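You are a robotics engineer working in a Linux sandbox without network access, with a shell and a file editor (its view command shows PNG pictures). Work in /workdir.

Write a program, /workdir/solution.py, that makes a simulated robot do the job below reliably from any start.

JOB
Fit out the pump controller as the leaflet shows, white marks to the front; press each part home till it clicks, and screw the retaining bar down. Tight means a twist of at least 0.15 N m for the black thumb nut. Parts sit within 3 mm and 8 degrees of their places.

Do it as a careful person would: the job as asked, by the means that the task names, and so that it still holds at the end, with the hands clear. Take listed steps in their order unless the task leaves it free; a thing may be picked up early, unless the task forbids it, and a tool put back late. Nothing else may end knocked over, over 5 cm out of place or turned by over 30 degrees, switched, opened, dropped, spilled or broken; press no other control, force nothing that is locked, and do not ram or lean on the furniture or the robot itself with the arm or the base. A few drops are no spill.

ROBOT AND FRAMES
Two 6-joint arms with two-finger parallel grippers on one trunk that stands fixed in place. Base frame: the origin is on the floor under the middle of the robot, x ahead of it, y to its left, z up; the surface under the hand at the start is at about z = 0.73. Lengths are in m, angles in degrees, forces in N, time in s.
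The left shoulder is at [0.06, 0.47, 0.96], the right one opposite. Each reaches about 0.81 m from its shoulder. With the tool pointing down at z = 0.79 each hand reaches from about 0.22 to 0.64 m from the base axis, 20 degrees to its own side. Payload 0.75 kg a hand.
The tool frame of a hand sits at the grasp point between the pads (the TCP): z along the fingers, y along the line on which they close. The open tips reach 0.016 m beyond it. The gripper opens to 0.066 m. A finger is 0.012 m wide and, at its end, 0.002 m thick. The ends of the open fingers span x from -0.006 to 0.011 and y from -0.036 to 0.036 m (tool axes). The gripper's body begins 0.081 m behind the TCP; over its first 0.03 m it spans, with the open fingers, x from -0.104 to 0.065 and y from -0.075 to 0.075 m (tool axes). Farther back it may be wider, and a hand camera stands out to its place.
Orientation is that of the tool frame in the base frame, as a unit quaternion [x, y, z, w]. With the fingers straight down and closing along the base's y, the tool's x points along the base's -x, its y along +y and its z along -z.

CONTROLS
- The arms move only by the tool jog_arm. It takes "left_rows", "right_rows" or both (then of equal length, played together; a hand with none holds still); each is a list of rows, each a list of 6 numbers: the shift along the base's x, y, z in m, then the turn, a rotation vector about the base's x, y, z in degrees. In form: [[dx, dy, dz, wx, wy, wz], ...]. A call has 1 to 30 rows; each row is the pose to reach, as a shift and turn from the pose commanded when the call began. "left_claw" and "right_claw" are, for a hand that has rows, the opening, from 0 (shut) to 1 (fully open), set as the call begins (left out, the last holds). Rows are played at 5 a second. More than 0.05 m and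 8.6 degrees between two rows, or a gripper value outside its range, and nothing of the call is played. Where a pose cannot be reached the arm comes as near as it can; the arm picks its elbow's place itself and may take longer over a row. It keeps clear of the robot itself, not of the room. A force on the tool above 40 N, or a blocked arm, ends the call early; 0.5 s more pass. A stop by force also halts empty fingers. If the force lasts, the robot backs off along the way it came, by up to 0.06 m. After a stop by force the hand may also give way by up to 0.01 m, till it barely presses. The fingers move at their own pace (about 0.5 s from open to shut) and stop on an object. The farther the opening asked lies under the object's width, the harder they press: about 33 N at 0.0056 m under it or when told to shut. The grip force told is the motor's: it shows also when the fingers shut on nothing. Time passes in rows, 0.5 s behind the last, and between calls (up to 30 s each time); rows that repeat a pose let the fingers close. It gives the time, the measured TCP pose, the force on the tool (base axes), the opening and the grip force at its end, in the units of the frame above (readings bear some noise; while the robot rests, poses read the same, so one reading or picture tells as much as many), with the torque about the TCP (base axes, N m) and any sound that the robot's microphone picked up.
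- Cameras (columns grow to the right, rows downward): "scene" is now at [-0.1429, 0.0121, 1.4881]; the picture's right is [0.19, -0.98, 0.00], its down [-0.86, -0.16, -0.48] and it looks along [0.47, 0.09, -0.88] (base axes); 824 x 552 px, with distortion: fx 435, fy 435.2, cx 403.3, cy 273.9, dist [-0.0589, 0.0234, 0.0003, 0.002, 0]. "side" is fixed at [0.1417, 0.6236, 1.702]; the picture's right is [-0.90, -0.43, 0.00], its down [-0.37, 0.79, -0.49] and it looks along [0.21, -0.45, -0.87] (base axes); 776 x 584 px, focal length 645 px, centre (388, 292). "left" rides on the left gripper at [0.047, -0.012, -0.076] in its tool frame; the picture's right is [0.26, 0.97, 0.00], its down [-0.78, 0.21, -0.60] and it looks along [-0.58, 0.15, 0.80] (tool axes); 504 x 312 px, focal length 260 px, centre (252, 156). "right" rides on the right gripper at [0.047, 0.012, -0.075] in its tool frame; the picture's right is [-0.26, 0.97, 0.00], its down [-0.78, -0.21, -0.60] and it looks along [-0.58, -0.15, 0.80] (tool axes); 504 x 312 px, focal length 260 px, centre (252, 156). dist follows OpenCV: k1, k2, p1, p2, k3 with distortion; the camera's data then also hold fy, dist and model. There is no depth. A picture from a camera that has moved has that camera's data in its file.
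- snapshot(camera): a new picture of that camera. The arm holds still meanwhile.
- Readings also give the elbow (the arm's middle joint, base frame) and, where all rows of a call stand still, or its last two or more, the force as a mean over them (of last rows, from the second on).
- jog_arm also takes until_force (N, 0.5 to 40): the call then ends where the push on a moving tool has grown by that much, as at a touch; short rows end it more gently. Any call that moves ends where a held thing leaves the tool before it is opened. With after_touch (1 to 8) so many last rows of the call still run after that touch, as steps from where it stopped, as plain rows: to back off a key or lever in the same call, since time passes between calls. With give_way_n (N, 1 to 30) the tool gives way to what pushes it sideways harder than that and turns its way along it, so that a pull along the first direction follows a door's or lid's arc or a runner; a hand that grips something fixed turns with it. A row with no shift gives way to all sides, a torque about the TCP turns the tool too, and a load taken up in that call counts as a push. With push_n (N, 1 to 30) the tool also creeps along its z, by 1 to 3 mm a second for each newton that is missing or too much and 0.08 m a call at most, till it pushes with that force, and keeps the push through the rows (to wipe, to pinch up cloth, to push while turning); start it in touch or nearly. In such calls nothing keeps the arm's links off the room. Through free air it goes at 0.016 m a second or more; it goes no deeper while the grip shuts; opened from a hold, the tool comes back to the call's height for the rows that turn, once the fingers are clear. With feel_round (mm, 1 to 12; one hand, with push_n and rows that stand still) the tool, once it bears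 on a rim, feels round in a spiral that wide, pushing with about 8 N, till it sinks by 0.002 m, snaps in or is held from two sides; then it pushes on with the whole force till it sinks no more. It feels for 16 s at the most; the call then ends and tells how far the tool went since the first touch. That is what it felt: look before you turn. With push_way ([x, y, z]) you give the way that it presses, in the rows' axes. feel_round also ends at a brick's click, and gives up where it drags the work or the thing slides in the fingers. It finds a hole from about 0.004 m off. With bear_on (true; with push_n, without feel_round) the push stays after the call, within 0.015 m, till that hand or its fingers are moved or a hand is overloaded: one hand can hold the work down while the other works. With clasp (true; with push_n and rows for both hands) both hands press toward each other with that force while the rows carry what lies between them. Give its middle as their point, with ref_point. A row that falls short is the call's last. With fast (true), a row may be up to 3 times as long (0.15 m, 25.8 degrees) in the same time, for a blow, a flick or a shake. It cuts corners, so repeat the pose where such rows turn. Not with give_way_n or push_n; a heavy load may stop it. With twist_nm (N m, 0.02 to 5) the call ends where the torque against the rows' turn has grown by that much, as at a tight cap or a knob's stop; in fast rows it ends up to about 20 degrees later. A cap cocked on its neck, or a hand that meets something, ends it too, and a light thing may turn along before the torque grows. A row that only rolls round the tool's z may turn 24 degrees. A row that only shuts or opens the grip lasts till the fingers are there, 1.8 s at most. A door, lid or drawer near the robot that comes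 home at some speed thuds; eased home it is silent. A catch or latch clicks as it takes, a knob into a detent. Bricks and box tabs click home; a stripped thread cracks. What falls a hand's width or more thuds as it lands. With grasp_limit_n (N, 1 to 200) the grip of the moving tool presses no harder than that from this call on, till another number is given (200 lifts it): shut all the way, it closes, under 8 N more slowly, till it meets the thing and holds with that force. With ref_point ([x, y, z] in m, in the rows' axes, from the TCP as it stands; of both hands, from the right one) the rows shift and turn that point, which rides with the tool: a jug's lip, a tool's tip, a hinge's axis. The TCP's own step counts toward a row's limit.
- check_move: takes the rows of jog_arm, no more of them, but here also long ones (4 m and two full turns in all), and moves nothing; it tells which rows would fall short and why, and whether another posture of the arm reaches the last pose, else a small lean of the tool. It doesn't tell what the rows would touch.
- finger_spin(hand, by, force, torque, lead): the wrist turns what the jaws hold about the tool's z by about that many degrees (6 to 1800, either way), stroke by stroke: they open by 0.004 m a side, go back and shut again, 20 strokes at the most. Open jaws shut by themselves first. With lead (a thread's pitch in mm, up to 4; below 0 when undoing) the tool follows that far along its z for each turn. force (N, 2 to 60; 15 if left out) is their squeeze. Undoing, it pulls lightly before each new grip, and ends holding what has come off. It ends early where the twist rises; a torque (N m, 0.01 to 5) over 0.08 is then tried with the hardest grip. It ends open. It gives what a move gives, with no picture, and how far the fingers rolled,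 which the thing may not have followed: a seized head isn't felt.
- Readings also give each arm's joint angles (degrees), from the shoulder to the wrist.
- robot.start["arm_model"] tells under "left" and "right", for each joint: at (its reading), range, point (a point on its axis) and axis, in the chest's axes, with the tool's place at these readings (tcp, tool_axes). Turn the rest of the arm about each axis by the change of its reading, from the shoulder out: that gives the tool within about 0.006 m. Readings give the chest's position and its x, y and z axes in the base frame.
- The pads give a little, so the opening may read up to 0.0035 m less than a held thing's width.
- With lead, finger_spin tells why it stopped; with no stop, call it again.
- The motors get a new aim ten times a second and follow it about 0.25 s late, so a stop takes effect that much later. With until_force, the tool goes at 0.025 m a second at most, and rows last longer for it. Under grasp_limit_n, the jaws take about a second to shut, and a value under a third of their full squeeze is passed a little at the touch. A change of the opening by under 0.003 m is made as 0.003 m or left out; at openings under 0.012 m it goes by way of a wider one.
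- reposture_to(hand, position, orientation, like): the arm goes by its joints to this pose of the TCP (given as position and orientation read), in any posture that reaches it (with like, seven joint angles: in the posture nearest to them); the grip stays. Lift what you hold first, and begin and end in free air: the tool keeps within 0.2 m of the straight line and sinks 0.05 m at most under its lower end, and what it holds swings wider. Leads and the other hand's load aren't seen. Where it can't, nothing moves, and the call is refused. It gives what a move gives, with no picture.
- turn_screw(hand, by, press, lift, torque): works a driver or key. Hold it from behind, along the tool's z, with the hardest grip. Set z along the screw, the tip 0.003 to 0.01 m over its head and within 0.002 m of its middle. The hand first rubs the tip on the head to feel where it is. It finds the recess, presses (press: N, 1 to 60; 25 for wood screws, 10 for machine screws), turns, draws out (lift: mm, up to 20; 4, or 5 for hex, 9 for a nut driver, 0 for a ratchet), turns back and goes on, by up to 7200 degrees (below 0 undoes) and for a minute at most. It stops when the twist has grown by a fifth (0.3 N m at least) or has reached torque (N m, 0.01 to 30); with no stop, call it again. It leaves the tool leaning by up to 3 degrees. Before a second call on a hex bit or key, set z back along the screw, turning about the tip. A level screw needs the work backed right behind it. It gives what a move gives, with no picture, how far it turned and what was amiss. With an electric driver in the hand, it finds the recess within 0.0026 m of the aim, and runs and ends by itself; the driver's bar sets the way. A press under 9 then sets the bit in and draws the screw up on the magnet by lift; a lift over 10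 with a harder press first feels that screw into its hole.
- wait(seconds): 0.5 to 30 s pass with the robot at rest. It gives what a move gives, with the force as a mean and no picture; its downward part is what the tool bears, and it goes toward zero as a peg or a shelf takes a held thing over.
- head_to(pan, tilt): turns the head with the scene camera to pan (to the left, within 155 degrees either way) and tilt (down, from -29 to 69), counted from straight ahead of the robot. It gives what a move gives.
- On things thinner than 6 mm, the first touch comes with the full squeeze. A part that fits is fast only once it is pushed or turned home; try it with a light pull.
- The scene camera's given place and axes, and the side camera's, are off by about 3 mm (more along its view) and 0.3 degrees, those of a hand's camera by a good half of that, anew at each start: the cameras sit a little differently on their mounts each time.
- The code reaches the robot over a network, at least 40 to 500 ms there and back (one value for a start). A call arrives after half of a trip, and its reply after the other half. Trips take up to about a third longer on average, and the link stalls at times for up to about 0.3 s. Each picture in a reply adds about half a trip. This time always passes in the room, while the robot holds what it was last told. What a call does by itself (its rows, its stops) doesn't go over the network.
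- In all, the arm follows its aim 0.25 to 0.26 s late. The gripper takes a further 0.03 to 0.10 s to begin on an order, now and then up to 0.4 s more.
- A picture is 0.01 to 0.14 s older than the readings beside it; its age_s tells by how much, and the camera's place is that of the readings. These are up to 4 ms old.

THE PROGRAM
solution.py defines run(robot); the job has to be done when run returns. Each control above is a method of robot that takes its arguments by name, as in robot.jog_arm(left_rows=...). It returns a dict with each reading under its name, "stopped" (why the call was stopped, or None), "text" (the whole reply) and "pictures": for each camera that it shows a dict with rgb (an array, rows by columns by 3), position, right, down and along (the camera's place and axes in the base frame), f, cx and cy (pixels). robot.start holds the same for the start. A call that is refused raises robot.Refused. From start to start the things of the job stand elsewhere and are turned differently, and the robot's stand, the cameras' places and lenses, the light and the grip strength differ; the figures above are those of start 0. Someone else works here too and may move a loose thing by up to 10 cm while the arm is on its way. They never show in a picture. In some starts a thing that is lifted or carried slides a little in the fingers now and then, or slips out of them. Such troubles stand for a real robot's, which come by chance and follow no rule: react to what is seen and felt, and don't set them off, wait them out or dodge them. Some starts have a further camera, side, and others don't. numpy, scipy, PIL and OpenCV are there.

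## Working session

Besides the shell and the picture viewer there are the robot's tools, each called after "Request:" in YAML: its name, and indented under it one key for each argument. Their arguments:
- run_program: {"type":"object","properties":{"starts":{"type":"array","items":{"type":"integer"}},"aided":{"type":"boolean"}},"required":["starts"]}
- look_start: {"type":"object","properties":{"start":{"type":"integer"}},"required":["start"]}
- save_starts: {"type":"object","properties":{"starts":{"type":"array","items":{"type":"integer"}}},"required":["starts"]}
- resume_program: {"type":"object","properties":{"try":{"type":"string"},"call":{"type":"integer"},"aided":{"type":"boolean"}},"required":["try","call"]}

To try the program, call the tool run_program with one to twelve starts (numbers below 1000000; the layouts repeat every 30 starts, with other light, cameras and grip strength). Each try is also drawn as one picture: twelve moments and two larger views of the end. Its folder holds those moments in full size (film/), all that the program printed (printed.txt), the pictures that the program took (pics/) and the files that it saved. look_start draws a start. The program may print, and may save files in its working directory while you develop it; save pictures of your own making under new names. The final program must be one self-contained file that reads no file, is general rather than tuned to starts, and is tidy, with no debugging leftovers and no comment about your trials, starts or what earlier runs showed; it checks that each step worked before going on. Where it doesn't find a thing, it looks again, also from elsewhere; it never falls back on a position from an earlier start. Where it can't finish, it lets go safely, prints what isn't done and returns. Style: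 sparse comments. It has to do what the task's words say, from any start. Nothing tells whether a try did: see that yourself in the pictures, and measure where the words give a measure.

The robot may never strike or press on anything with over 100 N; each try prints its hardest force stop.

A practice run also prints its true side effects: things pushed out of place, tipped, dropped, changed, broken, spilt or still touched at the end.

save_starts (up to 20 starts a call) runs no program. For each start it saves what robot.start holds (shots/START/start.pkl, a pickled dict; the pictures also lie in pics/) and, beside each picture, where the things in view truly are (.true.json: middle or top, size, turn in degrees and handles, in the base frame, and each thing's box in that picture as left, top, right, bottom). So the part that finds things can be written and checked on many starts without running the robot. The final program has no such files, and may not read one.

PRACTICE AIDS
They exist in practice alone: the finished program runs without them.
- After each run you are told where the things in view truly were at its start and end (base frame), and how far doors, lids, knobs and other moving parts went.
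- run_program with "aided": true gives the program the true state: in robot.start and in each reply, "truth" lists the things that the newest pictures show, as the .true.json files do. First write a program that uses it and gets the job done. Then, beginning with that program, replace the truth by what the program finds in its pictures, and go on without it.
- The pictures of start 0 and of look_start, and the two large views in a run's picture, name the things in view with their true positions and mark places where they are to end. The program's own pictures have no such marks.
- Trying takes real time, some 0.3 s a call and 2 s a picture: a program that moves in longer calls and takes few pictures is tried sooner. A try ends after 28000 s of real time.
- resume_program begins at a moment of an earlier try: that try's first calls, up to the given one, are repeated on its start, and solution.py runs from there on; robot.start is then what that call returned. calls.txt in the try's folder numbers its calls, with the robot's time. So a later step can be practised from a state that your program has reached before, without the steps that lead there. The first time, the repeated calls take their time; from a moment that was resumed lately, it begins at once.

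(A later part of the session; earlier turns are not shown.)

View /workdir/v/a.png

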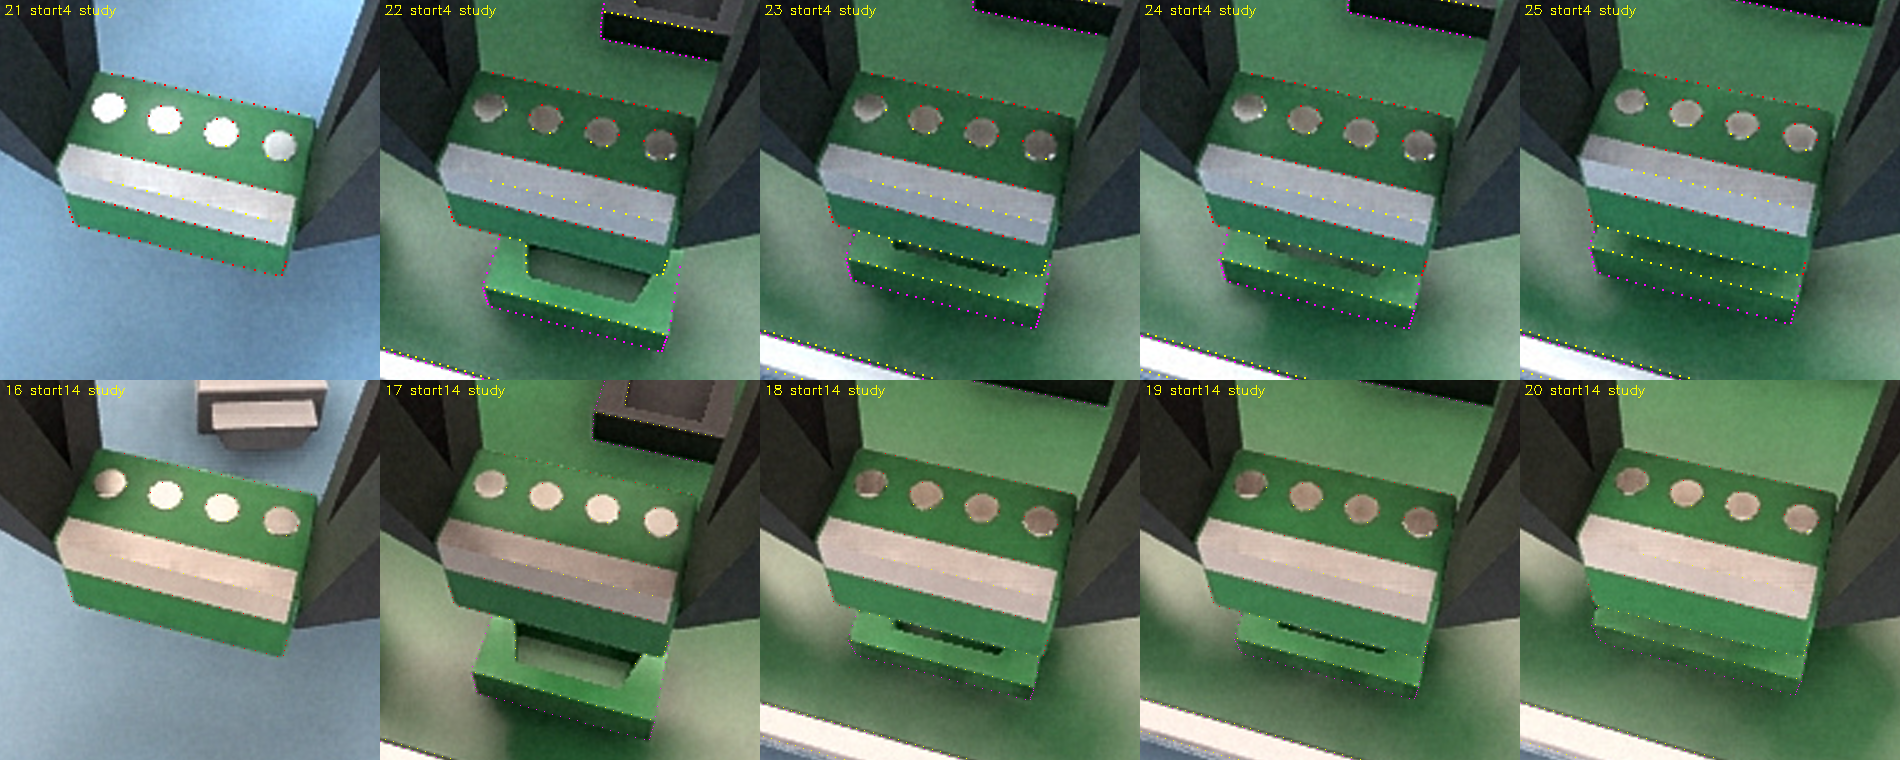

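```bash
cd /workdir && ls && cat src/ORDER && wc -l src/*.py x/*.py && cat src/kin.py src/place.py src/arm.py
```

```text
ba.py
ba2.py
build.py
calls.py
crop.py
crops.py
devlib.py
explore_lib.py
mont.py
old
ortho.py
pics
pv.py
runs
shots
solution.py
src
start0
t.py
t2.py
t3.py
t4.py
table.txt
tabulate.py
tplan.py
v
views.py
x
kin solids place arm parts find base plan work
  290 src/arm.py
  155 src/base.py
  156 src/find.py
  142 src/kin.py
   90 src/parts.py
   44 src/place.py
   81 src/plan.py
  286 src/solids.py
   68 src/work.py
   28 x/collect.py
   67 x/dev.py
   32 x/e1.py
   15 x/servo.py
   11 x/spy.py
 1465 total
import functools
import itertools

import numpy as np
import cv2
from scipy.optimize import linear_sum_assignment
from scipy.spatial import ConvexHull
from scipy.spatial.transform import Rotation

X, Y, Z = np.eye(3)
HANDS = ('left', 'right')
MM, DEG = .001, np.pi / 180
rng = np.random.default_rng(1)


class Trouble(Exception):
    """A step did not work."""


class Lost(Exception):
    """The thing has left the fingers."""


# Poses are 4 x 4 matrices, twists a shift and a rotation vector; most helpers also take stacks of them.

def norm(v):
    return np.linalg.norm(v, axis=-1)


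def unit(v):
    return np.asarray(v, float) / norm(v)[..., None]


def skew(v):
    return np.cross(np.eye(3), np.asarray(v, float)[..., None, :])


def pose(p=(0, 0, 0), R=np.eye(3)):
    p, R = np.asarray(p, float), np.asarray(R, float)
    T = np.zeros(np.broadcast_shapes(p.shape[:-1], R.shape[:-2]) + (4, 4))
    T[..., :3, :3], T[..., :3, 3], T[..., 3, 3] = R, p, 1
    return T


def screw(twist):
    twist = np.asarray(twist, float)
    W, a = skew(twist[..., 3:]), norm(twist[..., 3:])[..., None, None] + 1e-5
    b, c = (1 - np.cos(a)) / a ** 2, (a - np.sin(a)) / a ** 3
    return pose(((np.eye(3) + b * W + c * W @ W) @ twist[..., :3, None])[..., 0], np.eye(3) + np.sin(a) / a * W + b * W @ W)


def unscrew(T):
    w = Rotation.from_matrix(T[:3, :3]).as_rotvec()
    return np.r_[np.linalg.solve(screw(np.c_[np.eye(3), [w] * 3])[:, :3, 3].T, T[:3, 3]), w]


def rot(axis, deg):
    W, a = skew(unit(axis)), np.radians(deg)[..., None, None]
    return np.eye(3) + np.sin(a) * W + (1 - np.cos(a)) * W @ W


def inv(M):
    return np.linalg.inv(M)


def apply(T, points):
    points = np.asarray(points, float)
    return points @ np.swapaxes(T[..., :3, :3], -1, -2) + (T[..., None, :3, 3] if points.ndim > 1 else T[..., :3, 3])


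def shifted(T, d):
    return pose(T[..., :3, 3] + d, T[..., :3, :3])


def adjoint(T):
    R = T[:3, :3]
    return np.block([[R, skew(T[:3, 3]) @ R], [np.zeros((3, 3)), R]])


def carried(T, spread):
    """A covariance of twists in T's own axes, in the axes that T is given in."""
    return adjoint(T) @ spread @ adjoint(T).T


def doubt(shift, turn):
    """The covariance of a twist from its deviations in mm and degrees."""
    return np.diag(np.r_[np.ones(3) * shift * MM, np.ones(3) * turn * DEG] ** 2)


def turn_between(A, B):
    return Rotation.from_matrix(B[..., :3, :3] @ np.swapaxes(A[..., :3, :3], -1, -2)).as_rotvec()


def gap_between(A, B):
    """Distance in mm and angle in degrees."""
    return norm(B[..., :3, 3] - A[..., :3, 3]) / MM, norm(turn_between(A, B)) / DEG


def between(A, B, share):
    turned = screw(np.multiply.outer(share, np.r_[0, 0, 0, turn_between(A, B)]))[..., :3, :3] @ A[:3, :3]
    return pose(A[:3, 3] + np.multiply.outer(share, B[:3, 3] - A[:3, 3]), turned)


def grid(*axes):
    return [a.ravel() for a in np.meshgrid(*axes, indexing='ij')]


DOWN = np.diag([-1., 1, -1])
SHOULDER = {'left': np.array([.06, .47, .96]), 'right': np.array([.06, -.47, .96])}
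SIGN = {'left': np.array([-1, 1, 1, -1, 1, -1]), 'right': np.ones(6)}
UPPER, FORE, HAND, CRANK = .3059, .3, .2, 11.31
LOWEST, HIGHEST = np.array([[-150, -98, 26, -168, 10, -168], [150, 66, 172, 168, 120, 168]]) * DEG
FLANGE = np.array([[0., 0, 1], [0, 1, 0], [-1, 0, 0]])


def chain(hand, q):
    """Joint points, joint axes and tool pose in the base frame."""
    d = np.moveaxis(q, -1, 0) / DEG
    R1 = rot(Z, d[0])
    elbow = SHOULDER[hand] + R1 @ rot(Y, d[1] + CRANK) @ Z * UPPER
    R3 = R1 @ rot(Y, d[1] + d[2] - 90)
    wrist = elbow + R3 @ X * FORE
    R5 = R3 @ rot(X, d[3]) @ rot(Y, d[4])
    points = np.stack(np.broadcast_arrays(SHOULDER[hand], SHOULDER[hand], elbow, wrist, wrist, wrist), -2)
    axes = np.stack([R1 @ Z, R1 @ Y, R1 @ Y, R3 @ X, R5 @ Y, R5 @ X], -2)
    return points, axes, pose(wrist + R5 @ X * HAND, R5 @ rot(X, d[5]) @ FLANGE)


def solve(hand, T):
    """Joint angles for a tool pose in the base frame; out of reach, the elbow is stretched."""
    w = T[..., :3, 3] - HAND * T[..., :3, 2] - SHOULDER[hand]
    yaw = np.arctan2(w[..., 1], w[..., 0])
    bend = np.arccos(np.clip((norm(w) ** 2 - UPPER ** 2 - FORE ** 2) / (2 * UPPER * FORE), -1, 1))
    lean = np.arctan2(norm(w[..., :2]), w[..., 2]) - np.arctan2(FORE * np.sin(bend), UPPER + FORE * np.cos(bend))
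    M = np.swapaxes(rot(Z, yaw / DEG) @ rot(Y, (lean + bend) / DEG - 90), -1, -2) @ T[..., :3, :3] @ FLANGE.T
    return np.stack([yaw, lean - CRANK * DEG, bend + CRANK * DEG, np.arctan2(M[..., 1, 0], -M[..., 2, 0]),
                     np.arccos(np.clip(M[..., 0, 0], -1, 1)), np.arctan2(M[..., 0, 1], M[..., 0, 2])], -1)


def jacobian(hand, q):
    points, axes, T = chain(hand, q)
    return np.vstack([np.cross(axes, T[:3, 3] - points).T, axes.T])


BLUE, GREEN, METAL, BLACK, WOOD, WHITE = (105, 145, 180), (60, 115, 70), (200, 205, 205), (45, 43, 45), (215, 170, 120), (235, 235, 235)
TABLE = (195, 200, 190)
CARDS = {'red': (190, 50, 55), 'yellow': (210, 190, 55), 'blue': (45, 78, 170), 'black': (55, 57, 61), 'orange': (210, 115, 50)}
PLUGS = {'green': (85, 185, 110), 'grey': (160, 160, 168)}
SLOT_Y = dict(zip(CARDS, (128, 96, 64, 32, 0)))
RACK_Y = (220, 265, 310, 355, 400)
POSTS = [(38, 156), (38, -28)]
PCB, RIM, POST_TOP, STUD_TOP = 24.2, 34, 114.4, 135


def keyed(x, y, half, front, back):
    return [(x - half, y - front), (x + half, y - back), (x + half, y + back), (x - half, y + front)]


def socket(x, y, half, front, back, colour):
    outer = oblong(x - half - 3.7, x + half + 3.7, y - back - 3.7, y + back + 3.7)
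    return ring(outer, keyed(x, y, half, front, back), PCB, RIM, colour) + [prism(outer, PCB, PCB + 1.5, colour, weight=0)]


def fixed_solids():
    """The kit board and the frame, from the frame's middle on the board's top; x is away from the front."""
    S = [box(-195, 135, -440, 440, -2, 0, BLUE, weight=.5), box(-195, 135, -440, 440, -10, -2, (90, 80, 70), weight=0),
         box(-230, 520, -640, 640, -40, -10, TABLE, weight=0),
         box(-79.8, 79.8, -169.6, 169.6, 6, 21.8, METAL), box(-74.8, 74.8, -164.6, 164.6, 21.8, PCB, GREEN)]
    for name, y in SLOT_Y.items():
        S += [box(-40.6, 24.7, y - 4.9, y + 4.9, PCB, RIM, BLACK), box(-36.5, 20.5, y - 1.9, y + 1.9, 33, 34.1, (220, 170, 70), weight=.5),
              box(-72.4, -59.7, y - 8.5, y + 8.5, 24, PCB + .15, CARDS[name])]
        for a, b in (1, 1), (1, -1), (-1, 1), (-1, -1):
            flare = [(x * a, y + v * b, z) for x in (45.5, 51.5) for v, z in ((1.2, 86), (6.1, 86), (4, 94.3), (6.1, 94.3))]
            S += [box(45.5 * a, 51 * a, y + 1.2 * b, y + 6.1 * b, 34, 86, (190, 190, 175), weight=.3), Solid(flare, (220, 220, 205), weight=.4)]
    S += [box(50.8 * a, 54.7 * a, -31.6, 159.9, PCB, 87.7, (120, 145, 140)) for a in (-1, 1)]
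    for x, y in POSTS:
        S += [prism(disc(x, y, 5.75, 6), PCB, POST_TOP, (150, 120, 20)), prism(disc(x, y, 2.5, 6), POST_TOP, STUD_TOP, METAL, weight=.5)]
    S += socket(-55, -75, 4.35, 9.3, 12.4, PLUGS['green']) + socket(-55, -135, 4.35, 9.3, 12.4, PLUGS['grey'])
    S += socket(0, -142, 6.35, 7.3, 10.3, BLACK) + socket(52.2, -142, 6.35, 7.3, 10.3, BLACK) + socket(28.1, -80, 20.4, 9.3, 12.3, BLACK)
    S += [box(-29.6, 80, y + 1.7 * b, y + 8.7 * b, 0, 19.9, BLACK) for y in RACK_Y for b in (-1, 1)]
    S += [box(-129.8, -80.2, y - 3.9, y + 3.9, 0, 11.8, WOOD) for y in (250, 370)]
    S += [box(-22.9, -7.1, y - 3.6, y + 3.6, 0, 8.6, WOOD) for y in (-218.8, -251.6, -289.3, -322)]
    S += [box(50.4, 70.2, y - 3.6, y + 3.6, 0, 8.6, WOOD) for y in (-220.8, -249.6)]
    S += [box(x - 3.6, x + 3.6, -315, -295.4, 0, 8.6, WOOD) for x in (46.1, 74.8)]
    S += [box(27, 74.4, y - 3.6, y + 3.6, 0, 8.6, WOOD) for y in (-369.6, -401.8)]
    return S


def finger_model(gap):
    blade = [(x, y, 15.15) for x in (-1.07, 8.74) for y in (-.19, 1.54)] + [(25, 4.1, -42), (20.7, 25, -42), (-25.9, 6.54, -55), (-25.9, 20, -55)]
    root = [(x, y, z) for x, z in disc(24.6, -46.8, 5, 8) for y in (6.1, 25.3)] + [(x, y, -78) for x in (17.5, -10) for y in (4.5, 22.5)]
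    return Model([Solid([(x, side * (gap / MM / 2 + y), z) for x, y, z in corners], BLACK, weight)
                  for side in (-1, 1) for corners, weight in ((blade, 1), (root, 0))])


class FingerOutline(Outline):
    """The fingers are darker than whatever lies behind them."""

    def __init__(self, pic, things):
        super().__init__(pic, things)
        self.step[:] = np.where(np.isfinite(trace(things, pic.rays(self.px + self.across))[0]), -80, 80)[:, None]
        self.weights = self.weights * ~self.crease


OPEN = .066
FINGER = Model(finger_model(0).solids[2:]).skin(7)
FINGER = np.vstack([FINGER[FINGER[:, 2] < .008], np.c_[tuple(grid([-2, 2, 6, 10], [0, 2.5], [9, 13, 16]))] * MM])
PALM_BOXES = [box(-22, 22, -75, 75, -105, -81, BLACK), box(-104, -22, -23, 23, -132, -94, BLACK), box(22, 65, -22, 22, -100, -72, BLACK)]
PALM = Model(PALM_BOXES).skin(16)
EDGES = [np.vstack([model.corners, model.points]) for model in (Model(finger_model(0).solids[2:3], 9), Model(PALM_BOXES, 30))]


def hand_points(gap, finger=FINGER, palm=PALM):
    finger = finger + Y * gap / 2
    return np.vstack([finger, finger * [1, -1, 1], palm])


class Room:
    """Things to keep clear of, as (model, pose) pairs."""

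    def __init__(self, things):
        self.things = things

    def clearance(self, points, within=.02):
        """The least distance of each set of points from the things."""
        least = np.full(points.shape[:-2], within)
        low, high = points.reshape(-1, 3).min(0) - within, points.reshape(-1, 3).max(0) + within
        for model, T in self.things:
            corners = apply(T, model.corners)
            if np.all(corners.min(0) < high) and np.all(corners.max(0) > low):
                least = np.minimum(least, model.distance(apply(inv(T), points), within).min(-1))
        return least

    def reliefs(self):
        """Heights in cells of 1 mm, with every thing widened by 1, 5 and 40 mm."""
        top = np.full((1200, 1600), -.01, 'f4')
        for c in sorted((apply(T, s.corners * MM) for model, T in self.things for s in model.solids), key=lambda c: c[:, 2].max()):
            cv2.fillConvexPoly(top, cv2.convexHull(np.rint(c[:, 1::-1] / MM + [800, 600]).astype('i4')), float(c[:, 2].max()))
        return [cv2.dilate(top, np.ones((2 * k + 1,) * 2)) for k in (1, 4, 40)]

    def headroom(self, points, *reliefs):
        """How far each set of points stays above some of the reliefs."""
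        i, j = (np.clip(points[..., k] * 1000 + (middle + .5), 0, 2 * middle - 1).astype('i4') for k, middle in enumerate((600, 800)))
        return [(points[..., 2] - self.reliefs[k].take(i * 1600 + j)).min(-1) for k in reliefs]


class Sense:
    """Learns where an arm truly is, on the board, from pictures taken with its camera."""
    OFFSET = (np.array([2, 2, 2, 3.5, 3, 3.5]) * DEG) ** 2
    LOCAL = (np.array([.1, .15, .15, .25, .25, .25]) * DEG) ** 2
    PLAY = (np.array([.03, .04, .04, .08, .08, .08]) * DEG) ** 2
    STAND, MOUNT = doubt(4, [.1, .1, .3]), doubt(.4, .2)

    def __init__(self, hand, base, mount):
        self.hand, self.told_base, self.told_mount = hand, base, mount
        self.base, self.mount = base, mount
        self.seen, self.pulls, self.stand_error, self.mount_error = [], np.zeros((0, 6)), np.zeros(6), np.zeros(6)

    def likeness(self, q):
        """The covariance of each joint's error at q with that at the postures seen."""
        known = np.reshape([s[0] for s in self.seen], (-1, 6))
        apart = norm((q[..., None, :] - known) / (np.array([25, 20, 25, 40, 30, 70]) * DEG))[..., None]
        return self.OFFSET + self.LOCAL * (1 + 1.7 * apart) * np.exp(-1.7 * apart)

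    def error(self, q):
        return (self.likeness(q) * self.pulls).sum(-2) if len(self.pulls) else np.zeros(q.shape)

    def tool(self, q):
        return self.base @ chain(self.hand, q + self.error(q))[2]

    def joints(self, T):
        true = solve(self.hand, inv(self.base) @ T)
        return true - self.error(true - self.pulls.sum(0) * self.OFFSET)

    def rates(self, q):
        points, axes, T = chain(self.hand, q + self.error(q))
        return adjoint(self.base) @ np.vstack([np.cross(points, axes).T, axes.T]), adjoint(self.base @ T @ self.mount)

    def kinship(self, S, A, likeness):
        return (np.einsum('aj,nj,nbj->anb', S, likeness, self.S) + np.einsum('aj,nbj->anb', A @ self.MOUNT, self.A) + self.STAND[:, None]).reshape(6, -1)

    def spread(self, q):
        """The covariance of the camera's pose, as a twist in the board's axes."""
        S, A = self.rates(q)
        spread = S * (self.OFFSET + self.LOCAL + self.PLAY) @ S.T + A @ self.MOUNT @ A.T + self.STAND
        if self.seen:
            k = self.kinship(S, A, self.likeness(q))
            spread = spread - k @ np.linalg.solve(self.gram, k.T)
        return (spread + spread.T) / 2

    def learn(self, q, camera, noise):
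        self.pulls = np.vstack([self.pulls, np.zeros(6)])
        self.seen.append((q, camera, noise))
        if len(self.seen) > 70:
            oldest = int(np.argmin([min(norm(a[0] - b[0]) for b in self.seen[i + 1:]) for i, a in enumerate(self.seen[:-1])]))
            self.pulls[-1] = self.pulls[oldest]
            self.pulls = np.delete(self.pulls, oldest, 0)
            del self.seen[oldest]
        for _ in range(3 if len(self.seen) < 5 else 1):
            self.S, self.A = map(np.array, zip(*(self.rates(s[0]) for s in self.seen)))
            self.gram, misses = np.vstack([self.kinship(S, A, self.likeness(s[0])) for S, A, s in zip(self.S, self.A, self.seen)]), []
            for i, ((at, place, noise), S, A) in enumerate(zip(self.seen, self.S, self.A)):
                self.gram[6 * i:6 * i + 6, 6 * i:6 * i + 6] += noise + S * self.PLAY @ S.T
                misses.append(unscrew(place @ inv(self.tool(at) @ self.mount)) + S @ self.error(at) + A @ self.mount_error + self.stand_error)
            pulls = np.linalg.solve(self.gram, np.ravel(misses)).reshape(-1, 6)
            self.pulls = np.einsum('naj,na->nj', self.S, pulls)
            self.stand_error, self.mount_error = self.STAND @ pulls.sum(0), self.MOUNT @ np.einsum('naj,na->j', self.A, pulls)
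            self.base, self.mount = screw(self.stand_error) @ self.told_base, self.told_mount @ screw(self.mount_error)


class Arm:
    """Moves one arm to true poses on the board, making up for the sag and the friction of its joints."""
    SAG, FRICTION, DRAG = np.array([[0, 2.29, 1.73, 7.9, 4.8, 0], [.07, .04, .39, .1, .15, .13], [0, 1.55, 0, 2.8, 0, 0]]) * DEG
    LAG_DOUBT = np.array([[.03, .12, .15, .08, .1, .05], [.04, .12, .1, .05, .06, .05]]).T[..., None] ** 2 * np.eye(2)

    def __init__(self, robot, hand):
        self.robot, self.hand = robot, hand
        self.read(robot.start)
        self.lag, self.lag_spread = np.zeros((6, 2)), self.LAG_DOUBT.copy()
        self.aim = self.aim_for(self.q, 0)
        self.thing, self.grasp, self.width = None, None, 0
        pic = Picture(robot.start['pictures'][hand])
        self.told_mount = inv(chain(hand, self.q)[2]) @ pic.told
        fit = Fit(pic, [(finger_model(self.gap), inv(self.told_mount))], doubt(1.5, .1), spans=(12, 8, 5, 3, 2), edges_of=FingerOutline)
        self.sense = Sense(hand, pose(), inv(fit.pose))

    def read(self, reply):
        self.reply, told = reply, {key[len(self.hand) + 1:]: value for key, value in reply.items() if key.startswith(self.hand)}
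        self.gap, self.grip, self.force, self.torque = told['finger_gap'], told['grip_force'], np.array(told['force']), np.array(told['ft_torque'])
        q = np.delete(told['joint angles'], 2) * DEG * SIGN[self.hand]
        T, read = chain(self.hand, q)[2], pose(told['position'], Rotation.from_quat(told['orientation']).as_matrix())
        weights = 1 / np.r_[[.1 * MM] * 3, [.07 * DEG] * 3, [.04 * DEG] * 6]
        miss = np.r_[(read - T)[:3, 3], turn_between(T, read), np.zeros(6)]
        self.q = q + np.linalg.lstsq(np.vstack([jacobian(self.hand, q), np.eye(6)]) * weights[:, None], miss * weights, rcond=None)[0]

    @property
    def tool(self):
        return self.sense.tool(self.q)

    @property
    def load(self):
        return apply(self.grasp, self.thing.kind.skin) if self.thing else ()

    def slack(self, T):
        """How far (degrees) the joints stay inside their ranges at these poses."""
        true = solve(self.hand, inv(self.sense.base) @ T)
        q = true - self.sense.pulls.sum(0) * self.sense.OFFSET
        return np.minimum(np.minimum(q - LOWEST, HIGHEST - q).min(-1), true[..., 2] - LOWEST[2]) / DEG

    def clearance(self, T, room, gap=None, load=(), within=.02):
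        """The least distance of hand, forearm and load from the room at these tool poses."""
        points = np.vstack([hand_points(self.gap if gap is None else gap), np.reshape(load, (-1, 3))])
        joints = apply(self.sense.base, chain(self.hand, solve(self.hand, inv(self.sense.base) @ T))[0])
        forearm = joints[..., 3:4, :] + np.linspace(0, 1, 7)[:, None] * (joints[..., 2:3, :] - joints[..., 3:4, :])
        links = np.concatenate([apply(T, np.outer([-.13, -.165], Z)), forearm], -2)
        return np.minimum(room.clearance(apply(T, points), within), room.clearance(links, within + .042) - .042)

    def play(self, aims, claw=None, **options):
        """Sends joint aims as rows; tells why the arm stopped, if it did."""
        if claw is not None:
            options[self.hand + '_claw'] = float(np.clip(claw / OPEN, 0, 1))
        for first in range(0, len(aims), 30):
            some = np.array(aims[first:first + 30])
            A, T = chain(self.hand, self.aim)[2], chain(self.hand, some)[2]
            rows = np.c_[(T - A)[:, :3, 3], turn_between(A, T) / DEG].round(6).tolist()
            self.read(self.robot.jog_arm(**{self.hand + '_rows': rows}, **options))
            self.aim = some[-1]
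            if self.reply['stopped']:
                self.aim = self.q.copy()
                return self.reply['stopped']

    def spaced(self, way, step, turn):
        """Postures along a way of postures, no farther apart than step (mm) and turn (degrees)."""
        share = np.linspace(0, len(way) - 1, 30 * len(way))
        fine = np.stack([np.interp(share, np.arange(len(way)), joint) for joint in np.transpose(way)], -1)
        T = chain(self.hand, fine)[2]
        shift, angle = gap_between(T[:-1], T[1:])
        length = np.r_[0, np.cumsum(np.maximum(np.maximum(shift / step, angle / turn), np.abs(np.diff(fine, axis=0)).max(1) / DEG / turn / 1.3))]
        return np.stack([np.interp(np.linspace(0, length[-1], int(length[-1]) + 2), length, joint) for joint in fine.T], -1)

    def aim_for(self, q, sides):
        """The aim that brings each joint to q when it comes there upward (1) or downward (-1)."""
        points, axes, T = chain(self.hand, q)
        lever = np.cross(axes, .3 * T[:3, 3] + .7 * points[3] - points)[:, 2]
        return q + self.SAG * lever + self.lag[:, 0] + sides * (self.FRICTION + self.DRAG * np.abs(lever) + self.lag[:, 1])

    def learn_lag(self, sides, gone, noise):
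        self.lag_spread += (self.LAG_DOUBT - self.lag_spread) * min(.03 + gone, .6)
        miss = self.aim - self.aim_for(self.q, sides)
        if np.abs(miss).max() < .8 * DEG:
            h = np.c_[np.ones(6), sides] * np.abs(sides)[:, None]
            gain = np.einsum('jab,jb->ja', self.lag_spread, h)
            gain /= (gain * h).sum(1, keepdims=True) + noise ** 2
            limit = 3 * DEG * np.sqrt(self.LAG_DOUBT.sum(-1))
            self.lag = np.clip(self.lag + gain * miss[:, None], -limit, limit)
            self.lag_spread -= np.einsum('ja,jb,jbc->jac', gain, h, self.lag_spread)

    def follow(self, way, step=35, turn=7, rest=1, **options):
        """Goes along a way of postures."""
        way = self.spaced([self.q] + list(way), step, turn)
        aims, gone = [], np.zeros(6)
        for change, q in zip(np.diff(way, axis=0), way[1:]):
            gone = np.where(change * gone > 0, gone, 0) + change
            aims.append(self.aim_for(q, np.sign(gone) * (np.abs(gone) > .04 * DEG)))
        stopped = self.play(list(self.spaced([self.aim, aims[0]], 45, 8)[1:]) + aims[1:] + aims[-1:] * rest, **options)
        if not stopped:
            self.learn_lag(np.sign(gone) * (np.abs(gone) > .3 * DEG), norm(way[-1] - way[0]), .2)
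        return stopped

    def reposture(self, aim):
        """Goes to a joint aim in free air, more exactly than by rows."""
        T = chain(self.hand, aim)[2]
        self.read(self.robot.reposture_to(hand=self.hand, position=T[:3, 3].tolist(), orientation=Rotation.from_matrix(T[:3, :3]).as_quat().tolist(),
                                          like=np.insert(aim * SIGN[self.hand] / DEG, 2, 0).tolist()))
        self.aim = aim

    def settle(self, T, within=1., tries=4, weights=(1, 1, 1)):
        """Corrects the pose in free air until it is off by less than `within` mm."""
        for left in range(tries, -1, -1):
            off = norm((self.tool - T)[:3, 3] * weights) / MM
            if not left or (off < within and gap_between(self.tool, T)[1] < .25 + .3 * within):
                return off
            goal = self.sense.joints(T)
            sides = np.sign(goal - self.q) * (np.abs(goal - self.q) > .025 * DEG)
            try:
                self.reposture(self.aim_for(goal, sides))
                self.learn_lag(sides, 0, .06)
            except self.robot.Refused:
                self.follow([goal], step=8, turn=3)

    def glide(self, T, step=8, turn=4, **options):
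        """Moves the tool in a straight line."""
        shift, angle = gap_between(self.tool, T)
        return self.follow(self.sense.joints(between(self.tool, T, np.linspace(0, 1, int(shift / 10 + angle / 5) + 2)[1:])), step, turn, **options)

    def route(self, T, room):
        """A way of postures to T that keeps clear of the room."""
        ends = np.array([self.q, self.sense.joints(T)])
        poses = self.sense.tool(ends)
        room_at_ends = self.clearance(poses, room, load=self.load)

        def passable(way):
            at = self.sense.tool(self.spaced(way, 12, 4))
            gone = np.array([gap_between(at, end)[0] for end in poses]) * MM
            needed = np.minimum((room_at_ends[:, None] - 1.5 * MM + .15 * gone).min(0), .014)
            return np.all(self.clearance(at, room, load=self.load) >= needed) and self.slack(at).min() > min(self.slack(poses).min(), 0) - 3

        def raised(q, height):
            T = shifted(self.sense.tool(q), Z * height)
            return self.sense.joints(T) if self.slack(T) > 0 else q - np.array([0, 2.5, -1, 0, 1.5, 0]) * height

        ways = [[ends[0], raised(ends[0], a), raised(ends[1], b), ends[1]] for a, b in sorted(zip(*grid(*[[0, .03, .07, .12, .18]] * 2)), key=sum)]
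        for _ in range(150):
            lifted = [raised(q, height) for q, height in zip(ends, rng.uniform(0, .1, 2))]
            via = np.clip(raised(ends.mean(0), .1) + rng.normal(size=6) * np.array([15, 15, 15, 20, 20, 30]) * DEG, LOWEST, HIGHEST)
            ways.append([ends[0], lifted[0], via, lifted[1], ends[1]])
        for way in ways:
            if passable(way):
                return way[1:]
        raise Trouble('no free way for the %s arm' % self.hand)

    def travel(self, T, room, **options):
        if self.follow(self.route(T, room), **options):
            raise Trouble('the %s arm was stopped on its way' % self.hand)

    def claw(self, gap, **options):
        self.play([self.aim], claw=gap, **options)

    def snap(self):
        """A picture with the camera's pose on the board, as far as it is known; the fingers are masked."""
        pic = Picture(self.robot.snapshot(camera=self.hand)['pictures'][self.hand])
        self.q = solve(self.hand, pic.told @ inv(self.told_mount))
        pic.hidden = pic.cover(finger_model(self.gap), inv(self.sense.mount), 4)
        pic.place, pic.spread = self.tool @ self.sense.mount, self.sense.spread(self.q)
        return pic
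```

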